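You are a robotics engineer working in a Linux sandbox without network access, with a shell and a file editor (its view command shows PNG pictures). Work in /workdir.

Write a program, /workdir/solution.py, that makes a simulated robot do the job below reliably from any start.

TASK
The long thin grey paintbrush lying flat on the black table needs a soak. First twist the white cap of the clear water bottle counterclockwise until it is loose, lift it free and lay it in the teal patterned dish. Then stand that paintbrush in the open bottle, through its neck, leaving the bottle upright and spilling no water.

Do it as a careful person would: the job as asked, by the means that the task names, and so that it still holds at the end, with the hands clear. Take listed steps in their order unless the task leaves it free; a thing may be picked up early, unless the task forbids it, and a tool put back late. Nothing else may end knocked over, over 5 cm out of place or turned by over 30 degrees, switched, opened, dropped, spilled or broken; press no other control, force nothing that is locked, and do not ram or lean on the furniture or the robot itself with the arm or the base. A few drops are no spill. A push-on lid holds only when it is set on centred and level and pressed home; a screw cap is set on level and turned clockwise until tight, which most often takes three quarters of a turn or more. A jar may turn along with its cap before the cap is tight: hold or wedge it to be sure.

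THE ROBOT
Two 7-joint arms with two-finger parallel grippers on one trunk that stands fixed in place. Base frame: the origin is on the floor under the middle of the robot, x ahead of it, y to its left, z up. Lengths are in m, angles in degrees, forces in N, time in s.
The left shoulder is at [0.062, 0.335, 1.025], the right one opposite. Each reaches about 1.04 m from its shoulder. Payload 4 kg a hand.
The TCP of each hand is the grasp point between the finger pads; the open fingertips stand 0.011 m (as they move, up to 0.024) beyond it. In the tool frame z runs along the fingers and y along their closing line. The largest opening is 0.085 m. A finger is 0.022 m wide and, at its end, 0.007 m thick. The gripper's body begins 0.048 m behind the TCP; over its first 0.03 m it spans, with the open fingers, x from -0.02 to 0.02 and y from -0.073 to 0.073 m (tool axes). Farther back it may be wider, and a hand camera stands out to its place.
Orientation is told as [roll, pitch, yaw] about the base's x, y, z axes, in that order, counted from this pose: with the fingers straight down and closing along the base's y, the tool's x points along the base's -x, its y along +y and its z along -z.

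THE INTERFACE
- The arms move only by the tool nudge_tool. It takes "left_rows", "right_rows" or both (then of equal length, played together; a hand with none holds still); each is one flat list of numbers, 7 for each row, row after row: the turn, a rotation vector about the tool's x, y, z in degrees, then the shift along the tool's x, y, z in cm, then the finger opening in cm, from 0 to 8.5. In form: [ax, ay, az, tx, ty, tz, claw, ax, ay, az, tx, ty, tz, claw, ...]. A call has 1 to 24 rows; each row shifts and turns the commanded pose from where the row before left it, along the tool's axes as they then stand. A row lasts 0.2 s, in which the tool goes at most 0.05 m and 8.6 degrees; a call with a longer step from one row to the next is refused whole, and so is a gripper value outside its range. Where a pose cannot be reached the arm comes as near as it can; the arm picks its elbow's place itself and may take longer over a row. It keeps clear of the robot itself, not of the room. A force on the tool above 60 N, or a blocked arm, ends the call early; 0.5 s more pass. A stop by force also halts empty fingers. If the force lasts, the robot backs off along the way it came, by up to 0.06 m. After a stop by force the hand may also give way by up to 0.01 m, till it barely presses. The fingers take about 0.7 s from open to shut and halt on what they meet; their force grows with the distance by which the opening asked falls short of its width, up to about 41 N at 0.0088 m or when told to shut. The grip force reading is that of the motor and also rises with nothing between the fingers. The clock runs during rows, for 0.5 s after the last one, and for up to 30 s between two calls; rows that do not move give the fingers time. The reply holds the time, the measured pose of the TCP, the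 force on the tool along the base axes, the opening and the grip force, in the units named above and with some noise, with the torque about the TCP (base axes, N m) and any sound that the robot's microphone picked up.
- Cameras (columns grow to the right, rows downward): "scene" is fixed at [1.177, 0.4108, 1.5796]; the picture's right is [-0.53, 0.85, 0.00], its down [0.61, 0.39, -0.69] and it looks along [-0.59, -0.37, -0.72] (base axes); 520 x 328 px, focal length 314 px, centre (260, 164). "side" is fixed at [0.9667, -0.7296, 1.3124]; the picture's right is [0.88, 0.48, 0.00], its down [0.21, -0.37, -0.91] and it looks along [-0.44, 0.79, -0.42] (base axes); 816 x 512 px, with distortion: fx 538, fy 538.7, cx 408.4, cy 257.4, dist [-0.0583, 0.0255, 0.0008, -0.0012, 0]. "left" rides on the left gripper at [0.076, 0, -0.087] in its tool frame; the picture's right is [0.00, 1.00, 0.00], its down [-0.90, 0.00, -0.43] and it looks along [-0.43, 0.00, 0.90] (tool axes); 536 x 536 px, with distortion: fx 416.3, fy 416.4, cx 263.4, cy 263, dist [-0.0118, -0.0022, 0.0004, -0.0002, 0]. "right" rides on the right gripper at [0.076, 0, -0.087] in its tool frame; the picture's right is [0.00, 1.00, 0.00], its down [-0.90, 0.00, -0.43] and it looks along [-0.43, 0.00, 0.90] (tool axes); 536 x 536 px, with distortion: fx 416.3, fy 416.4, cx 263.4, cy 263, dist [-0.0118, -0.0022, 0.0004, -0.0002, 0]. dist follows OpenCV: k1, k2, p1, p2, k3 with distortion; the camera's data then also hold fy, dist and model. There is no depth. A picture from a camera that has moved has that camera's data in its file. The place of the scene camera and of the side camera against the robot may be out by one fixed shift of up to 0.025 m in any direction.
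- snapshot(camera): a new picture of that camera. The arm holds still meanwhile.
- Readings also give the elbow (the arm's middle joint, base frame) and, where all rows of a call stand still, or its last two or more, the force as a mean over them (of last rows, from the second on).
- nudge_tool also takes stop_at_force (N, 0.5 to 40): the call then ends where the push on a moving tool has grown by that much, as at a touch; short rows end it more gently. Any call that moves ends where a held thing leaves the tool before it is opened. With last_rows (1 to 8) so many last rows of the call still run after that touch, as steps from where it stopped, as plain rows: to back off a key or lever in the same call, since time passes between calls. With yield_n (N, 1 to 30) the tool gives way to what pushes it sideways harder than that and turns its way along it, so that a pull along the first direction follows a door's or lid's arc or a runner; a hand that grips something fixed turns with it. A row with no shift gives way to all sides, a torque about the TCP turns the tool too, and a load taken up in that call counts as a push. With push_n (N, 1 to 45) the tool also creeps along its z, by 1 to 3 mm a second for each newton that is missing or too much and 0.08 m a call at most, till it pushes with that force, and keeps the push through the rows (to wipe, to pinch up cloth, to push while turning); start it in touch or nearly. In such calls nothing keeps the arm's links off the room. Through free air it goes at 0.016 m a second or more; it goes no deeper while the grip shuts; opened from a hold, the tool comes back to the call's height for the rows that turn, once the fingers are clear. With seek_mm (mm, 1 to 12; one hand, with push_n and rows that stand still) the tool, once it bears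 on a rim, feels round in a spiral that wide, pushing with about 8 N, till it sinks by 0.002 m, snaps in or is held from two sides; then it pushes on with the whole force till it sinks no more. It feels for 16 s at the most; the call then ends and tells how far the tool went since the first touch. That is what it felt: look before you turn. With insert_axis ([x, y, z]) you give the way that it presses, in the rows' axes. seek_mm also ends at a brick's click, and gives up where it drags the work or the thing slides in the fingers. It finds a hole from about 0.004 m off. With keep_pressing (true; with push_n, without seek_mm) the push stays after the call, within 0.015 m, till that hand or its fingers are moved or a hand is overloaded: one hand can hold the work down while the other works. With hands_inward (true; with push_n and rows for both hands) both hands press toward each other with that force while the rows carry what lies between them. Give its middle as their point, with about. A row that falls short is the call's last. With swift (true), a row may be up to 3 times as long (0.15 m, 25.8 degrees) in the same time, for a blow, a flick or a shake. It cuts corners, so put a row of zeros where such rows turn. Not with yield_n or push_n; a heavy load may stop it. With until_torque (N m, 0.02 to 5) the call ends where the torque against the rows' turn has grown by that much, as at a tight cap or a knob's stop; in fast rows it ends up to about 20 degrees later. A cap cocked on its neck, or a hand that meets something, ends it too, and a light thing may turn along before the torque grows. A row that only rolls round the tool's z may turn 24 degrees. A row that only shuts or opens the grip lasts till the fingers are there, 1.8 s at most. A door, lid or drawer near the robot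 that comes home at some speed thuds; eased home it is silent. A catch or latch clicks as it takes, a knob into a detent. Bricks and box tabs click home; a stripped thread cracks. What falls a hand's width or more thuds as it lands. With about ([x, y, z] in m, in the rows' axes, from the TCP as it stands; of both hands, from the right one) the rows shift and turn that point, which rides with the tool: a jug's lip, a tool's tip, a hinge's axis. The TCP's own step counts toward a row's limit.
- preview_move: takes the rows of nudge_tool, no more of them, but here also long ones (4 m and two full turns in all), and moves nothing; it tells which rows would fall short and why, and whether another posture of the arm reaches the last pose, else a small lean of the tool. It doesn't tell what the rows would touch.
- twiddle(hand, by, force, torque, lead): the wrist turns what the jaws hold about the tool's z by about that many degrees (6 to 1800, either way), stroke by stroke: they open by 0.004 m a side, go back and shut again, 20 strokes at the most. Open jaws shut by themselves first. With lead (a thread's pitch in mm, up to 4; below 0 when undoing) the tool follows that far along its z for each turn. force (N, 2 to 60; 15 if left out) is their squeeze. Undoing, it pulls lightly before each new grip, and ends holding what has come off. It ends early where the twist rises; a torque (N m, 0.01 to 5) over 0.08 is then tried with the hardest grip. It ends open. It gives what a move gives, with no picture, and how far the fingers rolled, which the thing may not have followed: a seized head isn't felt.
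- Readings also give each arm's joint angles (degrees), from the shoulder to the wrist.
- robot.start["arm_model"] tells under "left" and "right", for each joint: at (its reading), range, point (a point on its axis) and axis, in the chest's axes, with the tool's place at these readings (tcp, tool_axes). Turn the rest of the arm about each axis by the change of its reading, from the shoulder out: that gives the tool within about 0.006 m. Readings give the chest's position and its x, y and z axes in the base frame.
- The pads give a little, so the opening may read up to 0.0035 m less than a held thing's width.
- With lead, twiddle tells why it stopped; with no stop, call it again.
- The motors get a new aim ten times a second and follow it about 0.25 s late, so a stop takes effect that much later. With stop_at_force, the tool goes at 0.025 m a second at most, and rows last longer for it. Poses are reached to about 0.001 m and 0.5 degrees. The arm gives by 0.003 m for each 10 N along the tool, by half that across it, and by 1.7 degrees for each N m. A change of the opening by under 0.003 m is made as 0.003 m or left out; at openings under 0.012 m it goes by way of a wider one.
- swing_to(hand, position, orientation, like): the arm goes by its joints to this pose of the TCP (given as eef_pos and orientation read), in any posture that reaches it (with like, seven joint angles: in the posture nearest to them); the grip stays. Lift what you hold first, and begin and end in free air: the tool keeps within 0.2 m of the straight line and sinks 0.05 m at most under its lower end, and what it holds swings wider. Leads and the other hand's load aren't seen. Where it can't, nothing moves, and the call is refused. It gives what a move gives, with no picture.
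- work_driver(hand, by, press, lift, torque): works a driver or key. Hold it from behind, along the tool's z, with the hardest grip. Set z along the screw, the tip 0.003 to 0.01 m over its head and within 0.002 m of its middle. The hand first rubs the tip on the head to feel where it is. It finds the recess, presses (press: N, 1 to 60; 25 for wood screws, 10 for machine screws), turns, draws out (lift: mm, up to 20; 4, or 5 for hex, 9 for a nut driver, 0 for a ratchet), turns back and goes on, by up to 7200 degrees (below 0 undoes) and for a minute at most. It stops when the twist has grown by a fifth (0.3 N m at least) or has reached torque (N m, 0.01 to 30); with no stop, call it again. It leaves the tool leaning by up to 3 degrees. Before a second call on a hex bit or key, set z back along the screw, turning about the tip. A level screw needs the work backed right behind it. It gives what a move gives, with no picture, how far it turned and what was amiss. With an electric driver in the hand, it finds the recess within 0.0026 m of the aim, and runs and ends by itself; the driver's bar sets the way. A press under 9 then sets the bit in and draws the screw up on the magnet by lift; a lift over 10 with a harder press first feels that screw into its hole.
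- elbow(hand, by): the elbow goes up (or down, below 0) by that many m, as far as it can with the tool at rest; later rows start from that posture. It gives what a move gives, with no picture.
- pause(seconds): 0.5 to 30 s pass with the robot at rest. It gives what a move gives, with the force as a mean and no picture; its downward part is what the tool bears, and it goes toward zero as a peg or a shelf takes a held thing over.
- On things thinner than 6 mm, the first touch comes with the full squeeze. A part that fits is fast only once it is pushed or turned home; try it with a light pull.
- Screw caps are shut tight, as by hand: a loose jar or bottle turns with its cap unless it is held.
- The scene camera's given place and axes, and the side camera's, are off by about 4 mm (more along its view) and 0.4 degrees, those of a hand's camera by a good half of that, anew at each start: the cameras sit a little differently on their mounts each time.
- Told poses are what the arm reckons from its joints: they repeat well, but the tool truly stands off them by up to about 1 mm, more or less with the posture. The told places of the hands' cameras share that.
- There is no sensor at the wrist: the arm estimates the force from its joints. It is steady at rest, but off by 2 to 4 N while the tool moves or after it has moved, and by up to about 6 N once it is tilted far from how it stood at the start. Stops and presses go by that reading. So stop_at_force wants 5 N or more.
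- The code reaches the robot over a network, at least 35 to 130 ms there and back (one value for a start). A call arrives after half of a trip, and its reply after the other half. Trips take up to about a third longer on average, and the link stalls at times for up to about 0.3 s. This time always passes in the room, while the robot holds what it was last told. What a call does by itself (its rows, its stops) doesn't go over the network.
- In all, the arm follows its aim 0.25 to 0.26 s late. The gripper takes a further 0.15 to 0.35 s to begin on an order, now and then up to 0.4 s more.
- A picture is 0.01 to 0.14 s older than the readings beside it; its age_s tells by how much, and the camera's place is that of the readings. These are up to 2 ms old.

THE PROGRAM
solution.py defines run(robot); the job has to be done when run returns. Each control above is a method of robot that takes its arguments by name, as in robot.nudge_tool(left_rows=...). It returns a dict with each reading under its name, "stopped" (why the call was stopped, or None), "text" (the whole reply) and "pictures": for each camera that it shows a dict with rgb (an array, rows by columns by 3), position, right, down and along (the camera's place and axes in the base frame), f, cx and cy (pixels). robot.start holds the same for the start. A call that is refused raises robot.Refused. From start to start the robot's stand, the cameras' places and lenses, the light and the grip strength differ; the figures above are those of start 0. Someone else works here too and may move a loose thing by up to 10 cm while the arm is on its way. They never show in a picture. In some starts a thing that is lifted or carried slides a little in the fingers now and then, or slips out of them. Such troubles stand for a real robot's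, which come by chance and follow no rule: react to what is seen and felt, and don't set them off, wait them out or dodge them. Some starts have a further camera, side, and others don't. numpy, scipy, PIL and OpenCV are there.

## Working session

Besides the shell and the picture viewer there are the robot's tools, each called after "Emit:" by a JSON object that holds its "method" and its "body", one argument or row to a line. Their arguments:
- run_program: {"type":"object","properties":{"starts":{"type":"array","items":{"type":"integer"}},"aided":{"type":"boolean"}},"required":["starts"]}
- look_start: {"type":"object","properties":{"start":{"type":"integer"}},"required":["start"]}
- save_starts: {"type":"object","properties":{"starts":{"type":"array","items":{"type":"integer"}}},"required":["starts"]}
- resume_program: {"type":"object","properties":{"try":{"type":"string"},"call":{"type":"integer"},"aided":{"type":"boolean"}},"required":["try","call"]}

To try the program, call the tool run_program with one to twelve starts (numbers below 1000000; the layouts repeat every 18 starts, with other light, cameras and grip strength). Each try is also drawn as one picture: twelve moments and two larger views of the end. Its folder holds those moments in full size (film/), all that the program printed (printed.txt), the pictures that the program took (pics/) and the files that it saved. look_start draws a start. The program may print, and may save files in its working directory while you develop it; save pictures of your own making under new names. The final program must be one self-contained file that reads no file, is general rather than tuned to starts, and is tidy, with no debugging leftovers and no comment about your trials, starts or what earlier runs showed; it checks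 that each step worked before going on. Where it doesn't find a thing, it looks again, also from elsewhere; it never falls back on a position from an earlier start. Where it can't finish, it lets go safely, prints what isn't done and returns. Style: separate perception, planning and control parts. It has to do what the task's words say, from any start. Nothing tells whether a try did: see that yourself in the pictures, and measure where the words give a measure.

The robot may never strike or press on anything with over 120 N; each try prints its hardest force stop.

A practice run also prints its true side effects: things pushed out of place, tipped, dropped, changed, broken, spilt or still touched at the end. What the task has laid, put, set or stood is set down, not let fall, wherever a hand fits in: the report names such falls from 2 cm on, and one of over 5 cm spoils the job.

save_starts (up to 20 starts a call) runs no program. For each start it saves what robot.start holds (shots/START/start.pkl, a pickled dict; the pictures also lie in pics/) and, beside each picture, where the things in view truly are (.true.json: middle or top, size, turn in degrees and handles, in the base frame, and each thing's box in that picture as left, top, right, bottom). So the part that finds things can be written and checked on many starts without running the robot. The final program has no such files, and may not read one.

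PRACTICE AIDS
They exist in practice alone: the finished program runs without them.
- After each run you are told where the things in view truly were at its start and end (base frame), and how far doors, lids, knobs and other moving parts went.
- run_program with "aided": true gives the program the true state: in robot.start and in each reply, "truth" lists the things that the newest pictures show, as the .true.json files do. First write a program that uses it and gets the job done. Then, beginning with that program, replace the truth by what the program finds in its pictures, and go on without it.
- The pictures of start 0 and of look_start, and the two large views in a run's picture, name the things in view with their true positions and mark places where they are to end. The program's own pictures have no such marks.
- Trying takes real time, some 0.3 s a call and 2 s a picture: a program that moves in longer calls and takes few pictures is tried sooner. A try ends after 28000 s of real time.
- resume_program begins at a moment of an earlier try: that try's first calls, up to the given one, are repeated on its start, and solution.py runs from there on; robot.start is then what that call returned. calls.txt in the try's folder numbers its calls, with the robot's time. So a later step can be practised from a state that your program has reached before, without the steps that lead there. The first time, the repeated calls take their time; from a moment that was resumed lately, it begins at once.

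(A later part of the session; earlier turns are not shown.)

```bash
cd /workdir/dev; cat src/d_act.py src/e_job.py
```

```text
# ----------------------------------------------------------------------------------------------------------------------
# Control
# ----------------------------------------------------------------------------------------------------------------------

TOUCH_FORCE = 6
ROWS_PER_CALL = 24


class Link:
    """The way to the robot. It keeps the latest readings and notices when a held thing is lost."""

    def __init__(self, robot):
        self.robot, self.readings, self.held_widths = robot, dict(robot.start), {}

    def call(self, control, **arguments):
        try:
            reply = getattr(self.robot, control)(**arguments)
        except self.robot.Refused as refusal:
            raise Trouble(f"a move was refused ({refusal})") from refusal
        self.readings.update(reply)
        stop = reply["stopped"] or ""
        for name, width in list(self.held_widths.items()):
            if self.readings[f"{name}_opening"] < width / 2 or ("left the tool" in stop and f"{name} hand" in stop):
                del self.held_widths[name]
                raise Trouble(f"what the {name} hand held has slipped out")
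        return reply


class Hand:
    """One arm with its gripper and camera."""

    def __init__(self, link, name):
        self.link, self.name, self.arm = link, name, Arm(name, link.readings)
        self.asked_opening = OPEN
        self.mount_error = np.zeros(3)

    def read(self, quantity):
        return np.array(self.link.readings[f"{self.name}_{quantity}"])

    @property
    def pose(self):
        axes = Rotation.from_euler("xyz", self.read("orientation"), degrees=True).as_matrix() @ FINGERS_DOWN
        return Pose(self.read("eef_pos"), axes)

    @property
    def laden(self):
        return self.name in self.link.held_widths

    def is_at(self, pose):
        return norm(self.pose.place - pose.place) < 0.005 and norm(turn_between(self.pose.axes, pose.axes)) < 2.5

    def look(self):
        picture = self.link.call("snapshot", camera=self.name)["pictures"][self.name]
        return View(picture, self.pose, float(self.read("opening")), self.mount_error, self.laden)

    def get_ready(self):
        """Take a relaxed posture at the rest pose, and find out on the way how the camera sits."""
        views = [self.look()]
        self.swing(rest_pose(self.arm))
        self.mount_error = measure_mount_error(views + [self.look()])

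    def relax(self):
        """At the rest pose: take the twist out of the arm, if its moves have left much."""
        rest = rest_pose(self.arm)
        if self.is_at(rest) and np.abs(self.read("joint angles") - self.arm.posture(rest)).max() > 45:
            self.swing(rest)

    def swing(self, goal):
        joints = self.arm.posture(goal)
        orientation = Rotation.from_matrix(goal.axes @ FINGERS_DOWN).as_euler("xyz", degrees=True)
        self.link.call("swing_to", hand=self.name, position=goal.place.tolist(), orientation=orientation.tolist(),
                       **({} if joints is None else {"like": joints.tolist()}))

    def follow(self, poses, **guard):
        """Go through the poses, a row for each. Tells whether the guard's touch ended the move."""
        rows = [[*turn_between(a.axes, b.axes), *(100 * (b.place - a.place) @ a.axes), 100 * self.asked_opening]
                for a, b in zip([self.pose] + poses, poses)]
        for first in range(0, len(rows), ROWS_PER_CALL):
            numbers = np.ravel(rows[first:first + ROWS_PER_CALL]).tolist()
            stop = self.link.call("nudge_tool", **{f"{self.name}_rows": numbers}, **guard)["stopped"]
            if stop and not guard:
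                raise Trouble(f"the {self.name} hand was stopped on its way")
            if stop:
                return True
        return False

    def go(self, goal, pace, **options):
        """Go towards a pose, as near as the arm comes."""
        self.follow(route(self.arm, self.read("joint angles"), self.pose, goal, pace, **options)[0])

    def move(self, goal, pace=BRISK):
        """Go to a pose, and make sure of having come there."""
        for _ in range(2):
            self.go(goal, pace)
            if self.is_at(goal):
                return
        raise Trouble(f"the {self.name} hand did not get where it was sent")

    def rise(self, height, pace=STEADY):
        self.go(shifted(self.pose, height * UP), pace)

    def feel_down(self, goal, expected, pace=CREEP):
        """Creep down to a pose or to a touch. One more than `expected` short of it counts only if it holds when tried
        again. Gives how far short the hand is."""
        for _ in range(4):
            start = self.pose
            touched = self.follow(path(start, goal, pace), stop_at_force=TOUCH_FORCE)
            short = self.pose.place[2] - goal.place[2]
            if not touched or short < expected or start.place[2] - self.pose.place[2] < 0.002:
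                break
        return short

    def pull_up(self, height):
        """Rise a little against whatever holds the hand back, and let both arms settle."""
        goal = shifted(self.pose, height * UP)
        self.follow(path(self.pose, goal, CREEP) + [goal] * 3)

    def open(self, opening=OPEN):
        self.link.held_widths.pop(self.name, None)
        self.asked_opening = opening
        self.follow([self.pose])

    def grip(self, narrowest, widest):
        """Shut the fingers. Tells whether they hold something of the right width."""
        self.open(0.0)
        width = float(self.read("opening"))
        if narrowest < width < widest:
            self.link.held_widths[self.name] = width
        return self.laden


# ----------------------------------------------------------------------------------------------------------------------
# The job
# ----------------------------------------------------------------------------------------------------------------------

ATTEMPTS = 12
MOST_STROKES = 14


class Job:
    """The steps of the job. Each begins with empty hands and by looking, so it can be begun again after trouble."""

    def __init__(self, robot):
        link = Link(robot)
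        self.left, self.right = Hand(link, "left"), Hand(link, "right")
        self.arms = self.left.arm, self.right.arm
        self.foot = None                # the middle of the bottle's bottom
        self.dish = None
        self.first_brush = None         # how the brush lay when it was first seen
        self.cap_turned = self.brush_offered = False
        self.failed_grips = []          # places on the brush that the fingers could not get round
        self.put_backs = {}             # for a hand that carries something: how to set that down again

    @property
    def table(self):
        return self.foot[2]

    def other(self, hand):
        return self.right if hand is self.left else self.left

    # Getting about

    def withdraw(self, hand):
        """Draw back along the fingers, then rise to the travelling height."""
        pose = hand.pose
        if self.foot is not None and pose.place[2] < self.table + TRAVEL_HEIGHT - 0.02:
            height = self.table + TRAVEL_HEIGHT
            steep = pose.axes[2, 2] < -0.5
            hand.go(backed(pose, height) if steep else shifted(pose, -0.1 * pose.axes[:, 2]), STEADY)
            if not steep:
                hand.rise(height - hand.pose.place[2], BRISK)

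    def travel(self, hand, goal):
        """Go to a pose that is clear of everything on the table."""
        self.withdraw(hand)
        if not hand.is_at(goal):
            hand.go(goal, STEADY if hand.laden else BRISK)
        if not hand.is_at(goal):
            hand.swing(goal)

    def rest(self, hand):
        if not hand.laden:
            self.travel(hand, rest_pose(hand.arm))

    def look_from(self, hand, pose):
        self.travel(hand, pose)
        return hand.look()

    def search(self, *hands):
        """Pictures from one lookout after another, each with the hand that took it."""
        for poses in zip(*(lookouts(hand.arm) for hand in hands)):
            for hand, pose in zip(hands, poses):
                self.rest(self.other(hand))
                yield hand, self.look_from(hand, pose)

    def let_go(self):
        """Set down whatever is carried, open both hands and take them to rest."""
        for hand in (self.right, self.left):
            put_back = self.put_backs.pop(hand, None)
            if put_back and hand.laden:
                self.try_to(put_back)
            if hand.asked_opening == 0:
                self.try_to(hand.open, OPEN if hand.read("opening") > 0.045 else CAP_OPENING)
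            self.try_to(self.withdraw, hand)
            self.try_to(hand.open)
            self.try_to(self.rest, hand)
            self.try_to(hand.relax)

    @staticmethod
    def try_to(action, *arguments):
        try:
            action(*arguments)
        except Trouble as trouble:
            print(f"Trouble: {trouble}.")
            return False
        return True

    # Finding things

    def cap_from_above(self, top, height, within):
        return cap_near(self.look_from(self.right, viewpoint(self.right.arm, top, height)), top, within)

    def open_neck_near(self, guess):
        """Look straight down for the neck's ring. Tells whether it is there, and then takes the bottle's place."""
        ring = find_ring(self.look_from(self.right, viewpoint(self.right.arm, guess, 0.21)), guess, 0.02)
        if ring is not None:
            self.foot = at_height(ring, self.table)
        return ring is not None

    def locate_bottle(self):
        """Find the bottle by its cap or, once that has been turned, by its open neck. Tells whether the cap is on."""
        if self.cap_turned and self.open_neck_near(self.foot + RING_HEIGHT * UP):
            return False
        for _, view in self.search(self.right):
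            ring = find_ring(view, self.foot + RING_HEIGHT * UP, 0.14) if self.cap_turned else None
            if ring is not None and self.open_neck_near(ring):
                return False
            expected = 0.95 if self.foot is None else self.table + CAPPED_HEIGHT
            spread = 0.15 if self.foot is None else 0.05
            for top in filter(self.right.arm.could_work_at, spot_caps(view, expected - spread, expected + spread)):
                top = self.cap_from_above(top, 0.26 + max(0, expected - top[2]), 0.05)
                top = None if top is None else self.cap_from_above(top, 0.18, 0.012)
                if top is not None:
                    self.foot = at_height(top, self.table if self.cap_turned else top[2] - CAPPED_HEIGHT)
                    return True
        raise Trouble("the bottle is not to be found")

    def locate_dish(self):
        for _, view in self.search(self.right):
            dish = find_dish(view, self.table)
            if dish is not None:
                self.dish = dish
                return
        raise Trouble("the dish is not to be found")

    def locate_loose_cap(self):
        """The cap's middle and heading. A white spot counts if it is still there when seen from straight above."""
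        for _, view in self.search(self.right):
            for rough, _ in loose_caps(view, self.table):
                if self.right.arm.could_work_at(rough):
                    close = self.look_from(self.right, viewpoint(self.right.arm, rough, 0.34))
                    for middle, heading in loose_caps(close, self.table):
                        if norm(middle - rough) < 0.02:
                            return middle, heading
        raise Trouble("the cap is not to be found")

    def measure_brush(self, hand, rough):
        """Look at the brush from either side, so that it is placed rightly even if it does not lie flat."""
        z = self.table + BRUSH_RADIUS
        middle, across = along_brush(rough, BRUSH_LENGTH / 2), np.cross(UP, rough.along)
        pose = viewpoint(hand.arm, middle, 0.36, above_centre=9)
        views = [self.look_from(hand, shifted(pose, side * across)) if hand.arm.reaches(shifted(pose, side * across))
                 else self.look_from(hand, pose) for side in (-0.055, 0.055)]
        brushes = [find_brush(view, z) for view in views]
        found = [brush for brush in brushes if brush is not None]
        if len(found) < 2:
            return found[0] if found else None
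        line = brush_in_space(views, brushes)
        if line is None:
            return found[-1]
        if max(line.tuft[2], along_brush(line, BRUSH_LENGTH)[2]) > z + 0.012:
            return line
        return Brush((found[0].tuft + found[1].tuft) / 2, unit(found[0].along + found[1].along))

    def locate_brush(self):
        for hand, view in self.search(self.left, self.right):
            rough = find_brush(view, self.table + BRUSH_RADIUS)
            brush = None if rough is None else self.measure_brush(hand, rough)
            if brush is not None:
                return brush
        raise Trouble("the brush is not to be found")

    # The cap

    def check_cap(self):
        """With the right camera over the bottle: take the cap's exact place, and make sure it has not gone elsewhere."""
        expected = self.foot + CAPPED_HEIGHT * UP
        top = cap_near(self.right.look(), expected, 0.02)
        if top is None or norm(level(top - expected)) > 0.006:
            raise Trouble("the bottle is no longer where it was")
        return top

    def hold_bottle(self):
        """Close the left hand round the bottle's waist while the right camera watches. Gives the cap's top."""
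        high, waiting, near, around = bottle_approach(self.left.arm, self.foot)
        self.left.swing(high)
        self.left.move(waiting)
        self.travel(self.right, viewpoint(self.right.arm, self.foot + CAPPED_HEIGHT * UP, 0.18))
        for pose, pace in ((near, STEADY), (around, SLOW)):
            self.check_cap()
            self.left.move(pose, pace)
        self.check_cap()
        if not self.left.grip(0.055, 0.08):
            raise Trouble("the left hand has not got the bottle")
        top = self.check_cap()
        self.foot = at_height(top, self.table)
        return top

    def cap_comes_off(self):
        """Pull gently. A cap that is still on its thread draws the bottle, and so the left hand, up with it."""
        start, holder_start = self.right.pose, self.left.pose.place[2]
        for pulls in (1, 2):
            self.right.pull_up(0.007)
            if self.left.pose.place[2] - holder_start > 0.001:
                self.right.pull_up(-0.007 * pulls)
                return False
        return self.right.pose.place[2] - start.place[2] > 0.01

    def unscrew_cap(self, top):
        """Turn the cap stroke by stroke till it comes away, and lift it clear of the neck."""
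        hand, stroke = self.right, cap_stroke(self.right.arm, top)
        hand.move(shifted(stroke[0], 0.06 * UP))
        hand.open(CAP_OPENING)
        maybe_loose = self.cap_turned
        for _ in range(MOST_STROKES):
            hand.move(stroke[0], STEADY)
            if not hand.grip(0.025, 0.042):
                raise Trouble("the right hand has not got the cap")
            if maybe_loose and self.cap_comes_off():
                break
            self.cap_turned, maybe_loose = True, False
            hand.follow([shifted(pose, hand.pose.place - stroke[0].place) for pose in stroke[1:]])
            if self.cap_comes_off():
                break
            hand.open(CAP_OPENING)
            stroke = [shifted(pose, stroke[-1].place - stroke[0].place) for pose in stroke]
            hand.follow([Pose(stroke[0].place, pose.axes) for pose in stroke[::-1]])
        else:
            raise Trouble("the cap does not come loose")
        hand.rise(0.03, SLOW)

    def pick_up_cap(self):
        middle, heading = self.locate_loose_cap()
        hand, pose = self.right, cap_grasp(self.right.arm, middle, heading, self.table, self.foot, self.dish)
        self.travel(hand, backed(pose, self.table + TRAVEL_HEIGHT))
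        hand.open(CAP_OPENING)
        hand.move(backed(pose, pose.place[2] + 0.04), STEADY)
        if hand.feel_down(pose, 0.004) > 0.002:
            hand.rise(0.004, CREEP)
        if not hand.grip(0.022, 0.048):
            raise Trouble("the right hand has not got the cap")
        self.withdraw(hand)

    def set_cap_down(self, pose):
        hand = self.right
        if hand.feel_down(shifted(pose, -0.015 * UP), 0.025) > 0.04:
            raise Trouble("something is in the cap's way")
        hand.open(CAP_OPENING)
        self.withdraw(hand)
        hand.open()

    def carry_cap_to_dish(self):
        """Bring the cap down over the dish's middle, looking on the way whether the dish is still there."""
        hand = self.right
        tilt = min(angle_between(hand.pose.axes[:, 2], -UP), 40)
        for _ in range(3):
            pose = cap_laying(hand.arm, self.dish.middle, self.foot, tilt)
            hand.go(Pose(at_height(pose.place, self.table + TRAVEL_HEIGHT), pose.axes), STEADY)
            for height in (0.11, 0.025):
                hand.move(shifted(pose, height * UP), STEADY)
                if not dish_unmoved(hand.look(), self.dish):
                    self.locate_dish()
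                    break
            else:
                return pose
        raise Trouble("the dish does not stay in one place")

    def cap_is_in_dish(self):
        for height in (0.36, 0.42):
            view = self.look_from(self.right, viewpoint(self.right.arm, self.dish.middle, height, above_centre=6))
            self.dish = find_dish(view, self.table) or self.dish
            if any(inside_dish(self.dish, middle) > 0.005 for middle, _ in loose_caps(view, self.table)):
                return True
        return False

    def lay_cap_in_dish(self):
        capped = self.locate_bottle()
        self.locate_dish()
        if capped:
            self.unscrew_cap(self.hold_bottle())
        else:
            self.pick_up_cap()
        self.put_backs[self.right] = self.put_cap_aside
        self.set_cap_down(self.carry_cap_to_dish())
        if not self.cap_is_in_dish():
            raise Trouble("the cap is not in the dish")

    def put_cap_aside(self):
        """Set the cap on the table, on the robot's side of the bottle."""
        hand = self.right
        pose = cap_laying(hand.arm, self.foot + 0.1 * unit(level(self.dish.middle - self.foot)), self.foot, 32)
        self.travel(hand, Pose(at_height(pose.place, self.table + TRAVEL_HEIGHT), pose.axes))
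        hand.move(shifted(pose, 0.05 * UP), STEADY)
        self.set_cap_down(pose)

    # The brush

    def hover(self, arm, pose):
        """Bring that arm's hand, half open, to just over a grip of the brush."""
        hand = self.left if arm is self.left.arm else self.right
        self.rest(self.other(hand))
        self.travel(hand, backed(pose, self.table + TRAVEL_HEIGHT))
        hand.open(BRUSH_OPENING)
        hand.move(backed(pose, pose.place[2] + HOVER), STEADY)
        return hand

    def grip_brush(self, hand, pose, hold):
        """Feel down to the table and shut the fingers on the handle."""
        spare = 0.006
        blocked = hand.feel_down(backed(pose, pose.place[2] - spare), 2 * spare) > 2 * spare + 0.002
        if blocked or not hand.grip(0.004, 0.016):
            self.failed_grips.append(held_brush(pose, hold)[0])
            hand.open(BRUSH_OPENING)
            raise Trouble(f"the {hand.name} hand has not got the brush")

    def carry_brush(self, hand, hold, goal):
        """Take the brush to a pose, or as near over it as keeps it clear of everything on the table."""
        raised = kept_clear(hold, self.foot)
        if not hand.is_at(raised(hand.pose)):
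            hand.go(raised(hand.pose), SLOW)
        if not hand.is_at(raised(goal)):
            hand.go(goal, STEADY, adjust=raised)
        hand.move(raised(goal), STEADY)

    def lay_brush(self, hand, hold, pose):
        self.carry_brush(hand, hold, pose)
        hand.move(shifted(pose, HOVER * UP), STEADY)
        hand.feel_down(shifted(pose, -0.004 * UP), 0.01)
        hand.open(BRUSH_OPENING)

    def put_brush_back(self, hand, grasp):
        if hand.is_at(grasp.pose):
            hand.open(BRUSH_OPENING)
        else:
            self.carry_brush(hand, grasp.hold, hanging_pose(grasp.hold, grasp.heading, grasp.spot))
            self.lay_brush(hand, grasp.hold, grasp.pose)

    def tidy_brush(self, brush):
        """Take a brush whose end cannot be got at by some other part, and lay it where it was first seen."""
        arm, hold, start, goal = brush_transfer(self.arms, brush, self.first_brush, self.foot, self.failed_grips)
        hand = self.hover(arm, start)
        self.grip_brush(hand, start, hold)
        self.failed_grips.clear()
        self.put_backs[hand] = lambda: self.lay_brush(hand, hold, start)
        self.lay_brush(hand, hold, goal)
        return hand

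    def pick_up_brush(self):
        """Take the brush by the end of its handle, after a last look at it from close by. Gives hand and grasp."""
        unconfirmed = None
        for _ in range(4):
            brush = self.locate_brush()
            self.first_brush = self.first_brush or brush
            grasp = brush_grasp(self.arms, brush, self.foot, self.failed_grips)
            if grasp is None:
                hand = self.tidy_brush(brush)
            else:
                hand = self.hover(grasp.arm, grasp.pose)
                overrun, end = handle_overrun(hand.look(), brush), along_brush(brush, BRUSH_LENGTH)
                if overrun is not None or (unconfirmed is not None and norm(end - unconfirmed) < 0.008):
                    self.grip_brush(hand, shifted(grasp.pose, (overrun or 0) * brush.along), grasp.hold)
                    return hand, grasp._replace(pose=hand.pose)
                unconfirmed = end
            self.withdraw(hand)
            hand.open()
        raise Trouble("the brush does not stay in one place")

    def lift_brush(self, hand, grasp):
        self.put_backs[hand] = lambda: self.put_brush_back(hand, grasp)
        poses = brush_carry(grasp, self.foot, hand.read("joint angles"))
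        if poses is None:
            self.failed_grips.append(held_brush(grasp.pose, grasp.hold)[0])
            raise Trouble(f"the {hand.name} hand cannot bring the brush to the bottle")
        self.brush_offered = True
        hand.follow(poses)

    def sight_brush(self, hand, hold):
        """Have the other camera find the neck and the hanging tuft. Gives the bottle's foot and the true hold."""
        watcher, views, sights = self.other(hand), [], []
        ring = self.foot + RING_HEIGHT * UP
        for pose in side_views(watcher.arm, ring):
            views.append(self.look_from(watcher, pose))
            seen = find_ring(views[-1], ring, 0.12)
            if seen is not None:
                sights.append((views[-1].eye, seen))
            grip, tuft = held_brush(hand.pose, hold)
            tuft = tuft_in_space(views, grip, tuft)
            if tuft is not None and len(sights) > 1:
                eyes, rings = (np.array(column) for column in zip(*sights[-2:]))
                ring, miss = meeting_point(eyes, unit(rings - eyes))
                sure = miss < 0.002 and abs(ring[2] - rings[-1, 2]) < 0.008
                return (ring if sure else rings[-1]) - RING_HEIGHT * UP, \
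                    Hold(hold.point, unit(tuft - grip) @ hand.pose.axes, norm(tuft - grip) + TUFT)
        raise Trouble("the brush's tip and the neck cannot both be made out")

    def aim_brush(self, hand, grasp):
        """Hang the brush straight over the neck. Gives the true hold."""
        hold = grasp.hold
        for _ in range(4):
            tip = self.foot + (BOTTLE_HEIGHT + 0.025) * UP
            self.carry_brush(hand, hold, hanging_pose(hold, grasp.heading, tip))
            self.foot, hold = self.sight_brush(hand, hold)
            if norm(level(held_brush(hand.pose, hold)[1] - self.foot)) < 0.008:
                return hold
        raise Trouble("the brush does not stay over the neck")

    def insert_brush(self, hand, grasp):
        """Lower the tip into the neck, see that it has gone in, lower the brush to the bottom and let go."""
        watcher = self.other(hand)
        for _ in range(3):
            hold = self.aim_brush(hand, grasp)
            mouth = self.foot + BOTTLE_HEIGHT * UP
            hand.move(hanging_pose(hold, grasp.heading, mouth + 0.012 * UP), SLOW)
            hand.feel_down(hanging_pose(hold, grasp.heading, mouth - 0.025 * UP), 0.003)
            if tuft_in_neck(watcher.look(), self.foot + RING_HEIGHT * UP):
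                if hand.feel_down(standing_pose(hold, grasp.heading, self.foot), 0.005, SLOW) < 0.015:
                    hand.open(0.04)
                    hand.rise(0.06, SLOW)
                    return
            grasp = grasp._replace(hold=hold)
        raise Trouble("the brush does not go in")

    def brush_is_in_bottle(self):
        ring = self.foot + RING_HEIGHT * UP
        for pose in side_views(self.right.arm, ring)[1:3]:
            view = self.look_from(self.right, pose)
            seen = find_ring(view, ring, 0.012)
            if seen is not None and handle_in_neck(view, seen):
                return True
        return False

    def stand_brush_in_bottle(self):
        if self.brush_offered and self.brush_is_in_bottle():
            return
        if self.locate_bottle():
            raise Trouble("the cap is still on the bottle")
        hand, grasp = self.pick_up_brush()
        self.lift_brush(hand, grasp)
        self.insert_brush(hand, grasp)
        self.let_go()
        if not self.brush_is_in_bottle():
            raise Trouble("the brush cannot be seen in the bottle")


def run(robot):
    job = Job(robot)
    steps = [(job.lay_cap_in_dish, "take the cap off and lay it in the dish"),
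             (job.stand_brush_in_bottle, "stand the brush in the bottle")]
    for hand in (job.left, job.right):
        job.try_to(hand.get_ready)
    for number, (step, _) in enumerate(steps):
        for _ in range(ATTEMPTS):
            done = job.try_to(step)
            job.let_go()
            if done:
                break
        else:
            print("Not done: " + "; ".join(words for _, words in steps[number:]) + ".")
            return
    print("Done: the cap lies in the dish and the brush stands in the bottle.")
```

```bash
cd /workdir/dev; cat src/b_see.py; cat rec.py h_drop.py t0.py /tmp/ed.py
```

```text
# ----------------------------------------------------------------------------------------------------------------------
# Perception
# ----------------------------------------------------------------------------------------------------------------------

class View:
    """A hand camera's picture, colour balanced, with the means to go between pixels and places."""

    def __init__(self, picture, pose, opening, mount_error=np.zeros(3), laden=False):
        self.pose = pose
        self.eye = np.asarray(picture["position"], float) + pose.axes @ mount_error
        self.axes = np.array([picture["right"], picture["down"], picture["along"]], float)
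        self.focal = np.array([picture["f"], picture.get("fy", picture["f"])])
        self.centre = np.array([picture["cx"], picture["cy"]])
        self.lens = np.asarray(picture.get("dist", np.zeros(5)), float)
        self.rgb = self._balanced(np.asarray(picture["rgb"], np.float32))
        self.shade = np.log(self.rgb.mean(axis=2) + 12)
        self.pale = self.rgb.min(axis=2)
        self.white = np.percentile(self.pale, 99.8)
        self.seen = self._past_fingers(opening, laden)

    @staticmethod
    def _balanced(rgb):
        top, low = rgb.max(axis=2), rgb.min(axis=2)
        grey = rgb[(top - low < 0.3 * top) & (top > 25) & (top < 240)]
        cast = np.median(grey / grey[:, 1:2], axis=0) if len(grey) > 1000 else np.ones(3)
        balanced = np.where(rgb.min(axis=2, keepdims=True) > 235, rgb, rgb / cast)
        return cv2.GaussianBlur(balanced.astype(np.float32), (0, 0), 0.7)

    def _past_fingers(self, opening, laden):
        mask = np.ones(self.pale.shape, np.float32)
        half = opening / 2
        outline = [(0.012, half - 0.001, fingertip(opening) - 0.003), (0.012, half + 0.011, fingertip(opening) - 0.003),
                   (0.012, half - 0.001, -0.045), (0.02, half + 0.045, -0.03), (0.02, half + 0.045, -0.045)]
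        bodies = [[(sign * x, side * y, z) for x, y, z in outline for sign in (-1, 1)] for side in (-1, 1)]
        if laden:
            bodies.append(list(product((-0.024, 0.012), (-half, half), (-0.024, 0.02))))
        for corners in bodies:
            pixels = self.project(self.pose.place + np.array(corners) @ self.pose.axes.T)
            cv2.fillConvexPoly(mask, cv2.convexHull(pixels.astype(np.int32)), 0)
        mask[-14:] = 0
        return mask

    def project(self, points):
        local = (np.asarray(points) - self.eye) @ self.axes.T
        depth = np.maximum(local[..., 2], 1e-3)
        x, y = np.clip(local[..., 0] / depth, -2, 2), np.clip(local[..., 1] / depth, -2, 2)
        k1, k2, p1, p2, k3 = self.lens
        r2 = x * x + y * y
        gain = 1 + r2 * (k1 + r2 * (k2 + r2 * k3))
        bent = np.stack([x * gain + 2 * p1 * x * y + p2 * (r2 + 2 * x * x),
                         y * gain + 2 * p2 * x * y + p1 * (r2 + 2 * y * y)], axis=-1)
        return bent * self.focal + self.centre

    def rays(self, pixels):
        pixels = np.asarray(pixels, float)
        flat = ((pixels - self.centre) / self.focal).reshape(-1, 1, 2)
        straight = cv2.undistortPoints(flat, np.eye(3), self.lens).reshape(-1, 2)
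        rays = np.column_stack([straight, np.ones(len(straight))]) @ self.axes
        return unit(rays).reshape(pixels.shape[:-1] + (3,))

    def on_plane(self, rays, origin, normal=UP):
        return self.eye + rays * ((origin - self.eye) @ normal / (rays @ normal))[..., None]

    def sample(self, image, points):
        """The image's values where the points appear; zero outside the picture."""
        pixels = self.project(points).astype(np.float32)
        count = pixels.size // 2
        padded = np.resize(pixels.reshape(-1, 2), (-(-count // 512) * 512, 2)).reshape(-1, 512, 2)
        values = cv2.remap(image, padded, None, cv2.INTER_LINEAR)
        return values.reshape((-1,) + image.shape[2:])[:count].reshape(pixels.shape[:-1] + image.shape[2:])

    def shows(self, points):
        return self.sample(self.seen, points) > 0.99

    def level_grid(self, z, step):
        """Points `step` apart on the level plane at height z, over what the picture covers of it."""
        rows, columns = self.pale.shape
        rays = self.rays([(0, 0), (columns, 0), (0, rows), (columns, rows)])
        rays[:, 2] = np.minimum(rays[:, 2], -0.4)
        corners = self.on_plane(rays, z * UP)
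        xs, ys = (np.arange(corners[:, i].min(), corners[:, i].max(), step) for i in (0, 1))
        return np.stack(np.meshgrid(xs, ys, [z], indexing="ij"), axis=-1)[:, :, 0]


def meeting_point(eyes, rays):
    """The point nearest to the given sight lines, and its largest distance from one of them."""
    across = [np.eye(3) - np.outer(ray, ray) for ray in rays]
    point = np.linalg.lstsq(sum(across), sum(m @ eye for m, eye in zip(across, eyes)), rcond=None)[0]
    return point, max(norm(m @ (point - eye)) for m, eye in zip(across, eyes))


def measure_mount_error(views):
    """How far a camera sits from its told place, in the tool frame, by where its own open pads appear."""
    thickness, first, last = PAD_FACE
    inner, outer, gap = OPEN / 2, OPEN / 2 + thickness, 0.0005
    zs, ys = np.linspace(first + 0.002, last - 0.002, 10), np.linspace(inner + 0.001, outer - 0.001, 4)
    edges = [([(inner, z) for z in zs], (-gap, 0), 2.0), ([(outer, z) for z in zs], (gap, 0), 0.5),
             ([(y, first) for y in ys], (0, -gap), 1.0), ([(y, last) for y in ys], (0, gap), 0.5)]

    def contrast(errors):
        total = 0
        for view, side, (points, outward, weight) in product(views, (-1, 1), edges):
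            shades = []
            for way in (-1, 1):
                y, z = (np.array(points) + way * np.array(outward)).T
                local = np.column_stack([np.full(len(y), PAD_HALF_WIDTH), side * y, z]) - errors[:, None]
                shades.append(view.sample(view.shade, view.pose.place + local @ view.pose.axes.T))
            total += weight * np.tanh(np.maximum(shades[0] - shades[1], 0) / 0.5).mean(axis=1)
        return total

    best = np.zeros(3)
    for spacing, count in ((0.0007, 10), (0.0002, 4)):
        errors = best + spacing * np.array(list(product(range(-count, count + 1), repeat=3)))
        best = errors[np.argmax(contrast(errors))]
    return best


def white_blobs(view):
    """Compact white patches: (pixel of the largest circle inside, its radius, the patch's pixels)."""
    white = (view.pale > 0.72 * view.white) & (view.pale > 0.84 * view.rgb.max(axis=2))
    white = cv2.morphologyEx((white & (view.seen > 0)).astype(np.uint8), cv2.MORPH_OPEN,
                             cv2.getStructuringElement(cv2.MORPH_ELLIPSE, (9, 9)))
    depth = cv2.distanceTransform(white, cv2.DIST_L2, cv2.DIST_MASK_PRECISE)
    count, labels = cv2.connectedComponents(white)
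    for label in range(1, count):
        rows, columns = np.nonzero(labels == label)
        inmost = np.argmax(depth[rows, columns])
        radius = float(depth[rows[inmost], columns[inmost]])
        if len(rows) < 2.2 * np.pi * radius ** 2:
            yield np.array([columns[inmost], rows[inmost]], float), radius, np.column_stack([columns, rows])


def spot_caps(view, lowest, highest):
    """Rough places, judged by size, of whatever could be the cap's top between two heights; the roundest first."""
    found = []
    for pixel, radius, pixels in white_blobs(view):
        ray = view.rays(pixel)
        place = view.eye + ray * CAP_RADIUS * view.focal[0] / (radius * (ray @ view.axes[2]))
        if lowest < place[2] < highest:
            found.append((len(pixels) / radius ** 2, place))
    return [place for _, place in sorted(found, key=lambda item: item[0])]


def loose_caps(view, table):
    """Whatever could be the cap, standing or lying on the table: its middle and the heading of its longer side."""
    for _, _, pixels in white_blobs(view):
        points = view.on_plane(view.rays(pixels), (table + 0.025) * UP)
        spread, ways = np.linalg.eigh(np.cov(points[:, :2].T))
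        width, length = 3.8 * np.sqrt(spread)
        if 0.022 < width < 0.042 and length < 0.058:
            yield points.mean(axis=0), heading_of(ways[:, 1])


def rim_points(view, middle, radius, reach, ridge):
    """Points on the edge of a level white disc, or on the crest of a pale ring, that lies near `middle`."""
    spokes = towards(np.arange(0, 360, 6.0))
    radii = radius + np.arange(-reach, reach, 0.0001)
    points = middle + spokes[:, None] * radii[:, None]

    def pale(offset):
        return np.log(view.sample(view.pale, points + spokes[:, None] * offset) + 20)

    if ridge:
        rise = (pale(-0.0012) - pale(-0.0024), pale(0.0012) - pale(0.0024))
        strength = np.minimum(*rise) + (rise[0] + rise[1]) / 4
    else:
        unbroken = np.minimum.accumulate(pale(-0.0008), axis=1) > np.log(view.sample(view.pale, middle) + 20) - 0.15
        strength = (pale(-0.0006) - pale(0.0006)) * unbroken
    peak = np.argmax(strength, axis=1)
    spoke = np.arange(len(spokes))
    good = (strength[spoke, peak] > 0.08) & (peak > 0) & (peak < len(radii) - 1) & view.shows(points[spoke, peak])
    return points[spoke, peak][good]


def fit_circle(view, guess, radius, ridge=False):
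    """Fit a level circle at the guess's height. Gives its middle, its radius and the share of its rim that shows."""
    middle, size, share = np.array(guess, float), radius, 0.0
    for reach in (0.005, 0.003, 0.0015):
        rim = rim_points(view, middle, size, reach, ridge)
        if len(rim) < 12:
            return middle, size, 0.0
        fit = least_squares(lambda p: np.linalg.norm(rim[:, :2] - p[:2], axis=1) - p[2], [*middle[:2], size],
                            loss="cauchy", f_scale=0.0004, x_scale=0.001)
        middle, size = at_height(fit.x, guess[2]), fit.x[2]
        share = np.sum(np.abs(fit.fun) < 0.0007) / 60
    return middle, size, share


def cap_near(view, top, within):
    """The middle of the cap's top, if the picture shows it within that distance of `top`. Its size tells how far."""
    for pixel, _, _ in white_blobs(view):
        guess = view.on_plane(view.rays(pixel), top)
        if norm(guess - top) < within:
            middle, radius, share = fit_circle(view, guess, CAP_RADIUS)
            middle = view.eye + (middle - view.eye) * CAP_RADIUS / radius
            if share > 0.55 and norm(middle - top) < within:
                return middle
    return None


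def ring_crest(view, middles):
    """How much paler than both its sides the neck's ring would be, spoke by spoke, about each of the middles."""
    spokes = towards(np.arange(0, 360, 15.0))
    inside, crest, outside = (np.log(view.sample(view.pale, middles[..., None, :] + spokes * (RING_RADIUS + d)) + 20)
                              for d in (-0.0035, 0, 0.0032))
    return crest - np.maximum(inside, outside)


def find_ring(view, near, within):
    """The middle of the open neck's ring, at the height of `near` and at most `within` from it."""
    steps = np.arange(-within, within + 1e-6, 0.0015)
    middles = near + np.array([(x, y, 0) for x in steps for y in steps])
    middles = middles[view.shows(middles)]
    if not len(middles):
        return None
    score = np.clip(ring_crest(view, middles) / 0.2, -0.5, 1).mean(axis=1)
    middle, radius, share = fit_circle(view, middles[np.argmax(score)], RING_RADIUS, ridge=True)
    good = score.max() > 0.5 and share > 0.45 and abs(radius - RING_RADIUS) < 0.0015
    return middle if good else None


def handle_in_neck(view, ring):
    """Whether something dark and as wide as the handle hides a piece of the ring's far side."""
    spokes = np.arange(-180, 180, 3.0)
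    pale = np.log(view.sample(view.pale, ring + RING_RADIUS * towards(heading_of(ring - view.eye) + spokes)) + 20)
    far_side = np.convolve(pale[np.abs(spokes) < 70], np.ones(5) / 5, "valid")
    return far_side.min() < np.percentile(pale, 35) - 0.6


def dish_votes(view, table):
    """A grid on the table, 3 mm apart, and for each point 1 on the dish's pattern, -1 off it and 0 where unseen."""
    red, green, blue = np.moveaxis(view.rgb, 2, 0)
    teal = (red < 0.72 * blue) & (red < 0.8 * green) & (blue > 0.92 * green) & (blue > 70)
    lines = red > 1.15 * cv2.GaussianBlur(red, (0, 0), 0.006 * view.focal[0] / (view.eye[2] - table)) + 8
    grid = view.level_grid(table + 0.008, 0.001)
    seen = view.sample(view.seen, grid)
    weight = cv2.blur(seen, (25, 25)) + 1e-3

    def nearby(image):
        return cv2.blur(view.sample(image.astype(np.float32), grid) * seen, (25, 25)) / weight

    pattern = (nearby(teal) > 0.25) & (nearby(lines) > 0.12)
    return grid[::3, ::3], (np.where(pattern, 1.0, -1.0) * seen)[::3, ::3].astype(np.float32)


def find_dish(view, table):
    """The teal and white dish: the oblong of its size that covers most of that pattern and least else."""
    grid, votes = dish_votes(view, table)
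    offsets = 0.003 * np.stack(np.mgrid[-40:41, -40:41, :1], axis=-1)[:, :, 0]
    best = (0.0, None)
    for heading in range(-90, 90, 4):
        oblong = inside_dish(Dish(np.zeros(3), towards(heading)), offsets) > 0
        cover = cv2.filter2D(votes, -1, (oblong / oblong.sum()).astype(np.float32), borderType=cv2.BORDER_CONSTANT)
        if cover.max() > best[0]:
            middle = grid[np.unravel_index(np.argmax(cover), cover.shape)]
            best = (cover.max(), Dish(at_height(middle, table + DISH_FLOOR), towards(heading)))
    return best[1] if best[0] > 0.35 else None


def dish_unmoved(view, dish):
    """Whether what shows of the dish, and of the table round it, agrees with where it was last seen."""
    grid, votes = dish_votes(view, dish.middle[2] - DISH_FLOOR)
    depth = inside_dish(dish, grid)
    within, around = votes[depth > 0.012], votes[(depth < -0.018) & (depth > -0.04)]
    return np.sum(within > 0) > 5 * np.sum(within < 0) and np.sum(around < 0) > 10 * np.sum(around > 0)


def tan_patches(view, origin, normal):
    """Middles, on a plane, of the bristle-coloured patches that are about as large as the brush's tuft."""
    red, green, blue = np.moveaxis(view.rgb, 2, 0)
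    depth, hue = (red - blue) / (red + 1), (green - blue) / np.maximum(red - blue, 1)
    tan = (depth > 0.2) & (depth < 0.58) & (hue > 0.42) & (hue < 0.95) & (red > 55) & (view.seen > 0)
    tan = cv2.morphologyEx(tan.astype(np.uint8), cv2.MORPH_OPEN, np.ones((3, 3), np.uint8))
    _, _, stats, middles = cv2.connectedComponentsWithStats(tan)
    for pixels, middle in zip(stats[1:, cv2.CC_STAT_AREA], middles[1:]):
        place = view.on_plane(view.rays(middle), origin, normal)
        distance = (place - view.eye) @ view.axes[2]
        if distance > 0 and 30e-6 < pixels * (distance / view.focal[0]) ** 2 < 420e-6:
            yield place


def shaft_evidence(view, tuft, ways, normal):
    """For each way from a tuft: how well a ferrule and a dark handle show along it, and the way that they truly run."""
    stations = 0.022 + 0.02 * np.arange(8)
    lengthwise = stations[:, None] + np.linspace(-0.008, 0.008, 7)
    sideways = np.arange(-22, 23) * 0.0005
    across = np.cross(normal, ways)
    spine = tuft + ways[:, None, None] * lengthwise[..., None]
    points = spine[:, :, :, None] + across[:, None, None, None] * sideways[:, None]
    seen = view.shows(points[:, :, ::3, ::11]).all(axis=(2, 3))
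    profile = view.sample(view.shade, points)
    slope = np.abs(np.median(profile[..., 3:] - profile[..., :-3], axis=2))
    one_side, other_side = slope[..., 6:17], slope[..., 25:36]
    edges = np.minimum(one_side.max(axis=2), other_side.max(axis=2))
    colour = view.sample(view.rgb, points[:, :, ::3, 16:29:3]).mean(axis=(2, 3))
    grey = np.ptp(colour, axis=2) < 0.3 * colour.max(axis=2) + 6
    dark = (colour.mean(axis=2) < 0.58 * view.white) | (stations < 0.045)
    marks = np.tanh(edges / 0.2) * grey * dark * seen
    shifts = (one_side.argmax(axis=2) + other_side.argmax(axis=2) - 10) * 0.00025
    lean = (marks * shifts) @ stations / (marks @ stations ** 2 + 1e-9)
    return marks.sum(axis=1) / np.maximum(seen.sum(axis=1), 4), unit(ways + across * lean[:, None])


def find_brush(view, z):
    """The brush, taken as lying level at height z."""
    best = (0.7, None)
    for tuft in tan_patches(view, z * UP, UP):
        score, ways = shaft_evidence(view, tuft, towards(np.arange(0, 360, 1.0)), UP)
        way = ways[np.argmax(score)]
        for _ in range(2):
            score, (way,) = shaft_evidence(view, tuft, way[None], UP)
        if score[0] > best[0]:
            best = (score[0], Brush(tuft, way))
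    return best[1]


def brush_in_space(views, brushes):
    """The brush's true line, from how it appears in two pictures taken from either side of it."""
    rays = [unit(brush.tuft - view.eye) for view, brush in zip(views, brushes)]
    tuft, miss = meeting_point([view.eye for view in views], rays)
    along = unit(np.cross(*(np.cross(ray, brush.along) for ray, brush in zip(rays, brushes))))
    return Brush(tuft, along * np.sign(along @ brushes[0].along)) if miss < 0.003 else None


def handle_overrun(view, brush):
    """From a close picture: how far the handle ends beyond where `brush` says; None if it does not lie there."""
    stations, sideways = np.arange(0.13, BRUSH_LENGTH + 0.03, 0.001), np.arange(-32, 33) * 0.0005
    points = along_brush(brush, stations[:, None, None]) + unit(np.cross(UP, brush.along)) * sideways[:, None]
    slope = np.gradient(cv2.GaussianBlur(view.sample(view.shade, points), (0, 0), 1.0), axis=1)
    slope *= view.shows(points)
    usual = np.median(slope[(stations > 0.145) & (stations < 0.185)], axis=0)
    middle = np.argmax(np.convolve(np.abs(usual), np.ones(19), "same"))
    if abs(sideways[middle]) > 0.0055:
        return None
    span = slice(middle - 8, middle + 9)
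    likeness = slope[:, span] @ usual[span] / (np.linalg.norm(slope[:, span], axis=1) * norm(usual[span]) + 1e-6)
    overrun = stations[np.argmax(np.cumsum(likeness - 0.45))] + 0.003 - BRUSH_LENGTH
    striped = min(usual[span].max(), -usual[span].min()) > 0.03
    return overrun if striped and abs(overrun) < 0.01 else None


def hanging_tufts(view, grip, expected):
    """Sight lines to what could be the tuft of a brush held at `grip`, each with its likelihood."""
    shaft = unit(grip - expected)
    normal = unit(np.cross(shaft, np.cross(view.eye - expected, shaft)))
    found = []
    for tuft in tan_patches(view, expected, normal):
        if norm(tuft - expected) < 0.08:
            ways = np.array([turn(normal, a) @ unit(grip - tuft) for a in np.arange(-4, 4.1, 1.0)])
            found.append((shaft_evidence(view, tuft, ways, normal)[0].max(), unit(tuft - view.eye)))
    return [(score, ray) for score, ray in found if score > 0.3]


def tuft_in_space(views, grip, expected):
    """Where the held brush's tuft is, from the best pair of pictures that agree on it."""
    sights = [(view.eye, ray, score) for view in views for score, ray in hanging_tufts(view, grip, expected)]
    best = (0.0, None)
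    for (eye_a, ray_a, score_a), (eye_b, ray_b, score_b) in combinations(sights, 2):
        if angle_between(ray_a, ray_b) > 20 and norm(eye_a - eye_b) > 0.05:
            tuft, miss = meeting_point([eye_a, eye_b], [ray_a, ray_b])
            if miss < 0.002 and norm(tuft - grip) < BRUSH_LENGTH and score_a + score_b > best[0]:
                best = (score_a + score_b, tuft)
    return best[1]


def tuft_in_neck(view, ring):
    """Whether the neck's ring is still in its place, and the bristles' warm colour shows within it."""
    inside = ring + np.linspace(0.001, 0.011, 6)[:, None, None] * towards(np.arange(0, 360, 10.0))
    red, _, blue = np.moveaxis(view.sample(view.rgb, inside), 2, 0)
    warmth = (red - blue) / (red + 10)
    return np.percentile(warmth, 90) > 0.04 and find_ring(view, ring, 0.003) is not None


# ---- development recorder
import pickle, builtins, traceback
np.set_printoptions(precision=4, suppress=True, linewidth=220)
def log(*a):
    with open('log.txt', 'a') as f: builtins.print(*a, file=f)
def print(*a):
    log('##', *a); builtins.print(*a)
_call, _look, _init, _run = Link.call, Hand.look, Job.__init__, run
STATE = {'n': 0, 'k': 0}
def where():
    return '>'.join(f.name for f in traceback.extract_stack()[:-2] if hasattr(Job, f.name) and f.name not in ('try_to', 'lay_cap_in_dish', 'stand_brush_in_bottle'))
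def call(self, control, **k):
    STATE['n'] += 1
    try: return _call(self, control, **k)
    finally:
        r = self.readings
        if control != 'snapshot':
            h = 'left' if 'left_rows' in k or k.get('hand') == 'left' else 'right'
            log(STATE['n'], '%.0f' % r['clock'], where(), control[:5], h[0], len(k.get(h + '_rows', [])) // 7, r[h + '_eef_pos'], r[h + '_opening'], 'F', r[h + '_force'], 'T', r[h + '_wrist_torque'], 'q', np.round(r[h + '_joint angles']).astype(int), 'Lz', r['left_eef_pos'][2], (r['stopped'] or '')[:90])
Link.call = call
def look(self):
    v = _look(self); STATE['k'] += 1; r = self.link.readings
    pickle.dump(dict(pic=r['pictures'][self.name], state={k: x for k, x in r.items() if k not in ('pictures', 'arm_model')}, err=self.mount_error, laden=self.laden), open('d_%03d.pkl' % STATE['k'], 'wb'))
    log('   pic', STATE['k'], self.name, where()); return v
Hand.look = look
def short(x):
    if isinstance(x, np.ndarray): return str(x.round(4)).replace('\n', '')
    if isinstance(x, (tuple, list)): return '(' + ' '.join(short(y) for y in x) + ')'
    if isinstance(x, Arm): return x.name
    return '%.4f' % x if isinstance(x, float) else str(x)
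def traced(f):
    def g(*a, **k):
        o = f(*a, **k); o = list(o) if hasattr(o, '__next__') else o
        log('      ', f.__name__, short(o)); return o
    return g
for _n in 'measure_mount_error spot_caps cap_near find_ring find_dish dish_unmoved loose_caps find_brush brush_in_space handle_overrun tuft_in_space tuft_in_neck handle_in_neck brush_grasp brush_transfer cap_grasp'.split():
    globals()[_n] = traced(globals()[_n])

# ---- harness: drop the brush on purpose
_lift = Job.lift_brush
H = {'left': 3, 'rng': None}
def lift_brush(self, hand, grasp):
    if H['rng'] is None: H['rng'] = np.random.default_rng(int(abs(self.foot[0]) * 1e9) % 100000)
    poses = brush_carry(grasp, self.foot, hand.read("joint angles"))
    if H['left'] and poses:
        H['left'] -= 1; self.brush_offered = True
        k = int(H['rng'].uniform(0.25, 0.97) * len(poses)); hand.follow(poses[:k])
        print('DROP at', k, 'of', len(poses), *[x.round(3) for x in held_brush(hand.pose, grasp.hold)])
        hand.open(0.02); hand.follow([hand.pose] * 4)
        raise Trouble('dropped on purpose')
    _lift(self, hand, grasp)
Job.lift_brush = lift_brush
_loc = Job.locate_brush
def locate_brush(self):
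    b = _loc(self); print('  lies: end', along_brush(b, 0.2).round(3), 'tuft', b.tuft.round(3)); return b
Job.locate_brush = locate_brush
_tidy = Job.tidy_brush
def tidy_brush(self, b):
    print('  tidy'); return _tidy(self, b)
Job.tidy_brush = tidy_brush
import pickle,glob,os,time,json
exec(''.join(open(f'/workdir/dev/src/{n}.py').read() for n in('a_head','b_see','c_plan')))
np.set_printoptions(precision=4,suppress=True,linewidth=200)
def pose_of(st,h): return Pose(np.array(st[h+'_eef_pos']),Rotation.from_euler('xyz',st[h+'_orientation'],degrees=True).as_matrix()@FINGERS_DOWN)
def V(run,name,err=None,laden=False):
    if isinstance(name,int): name='%03d'%name
    d=pickle.load(open(glob.glob(f'/workdir/runs/{run}/d_{name}*.pkl')[0],'rb')); st=d['state']
    h=min(('left','right'),key=lambda h:norm(np.array(st[h+'_eef_pos'])+pose_of(st,h).axes@CAMERA_PLACE-d['pic']['position']))
    v=View(d['pic'],pose_of(st,h),st[h+'_opening'],d.get('err',np.zeros(3)) if err is None else err[h],d.get('laden',laden)); v.truth={t['name']:t for t in st.get('truth',[])}; v.st=st; v.hand=h
    return v
def calib(run):
    f=f'/tmp/cal_{run}.pkl'
    if not os.path.exists(f): pickle.dump({'left':measure_mount_error([V(run,'01'),V(run,'19')]),'right':measure_mount_error([V(run,'02'),V(run,'03')])},open(f,'wb'))
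    return pickle.load(open(f,'rb'))
def edit(p,*pairs):
    p='/workdir/dev/src/'+p+'.py'; s=open(p).read()
    for a,b in pairs:
        assert s.count(a)==1,(s.count(a),a)
        s=s.replace(a,b)
    open(p,'w').write(s)
```

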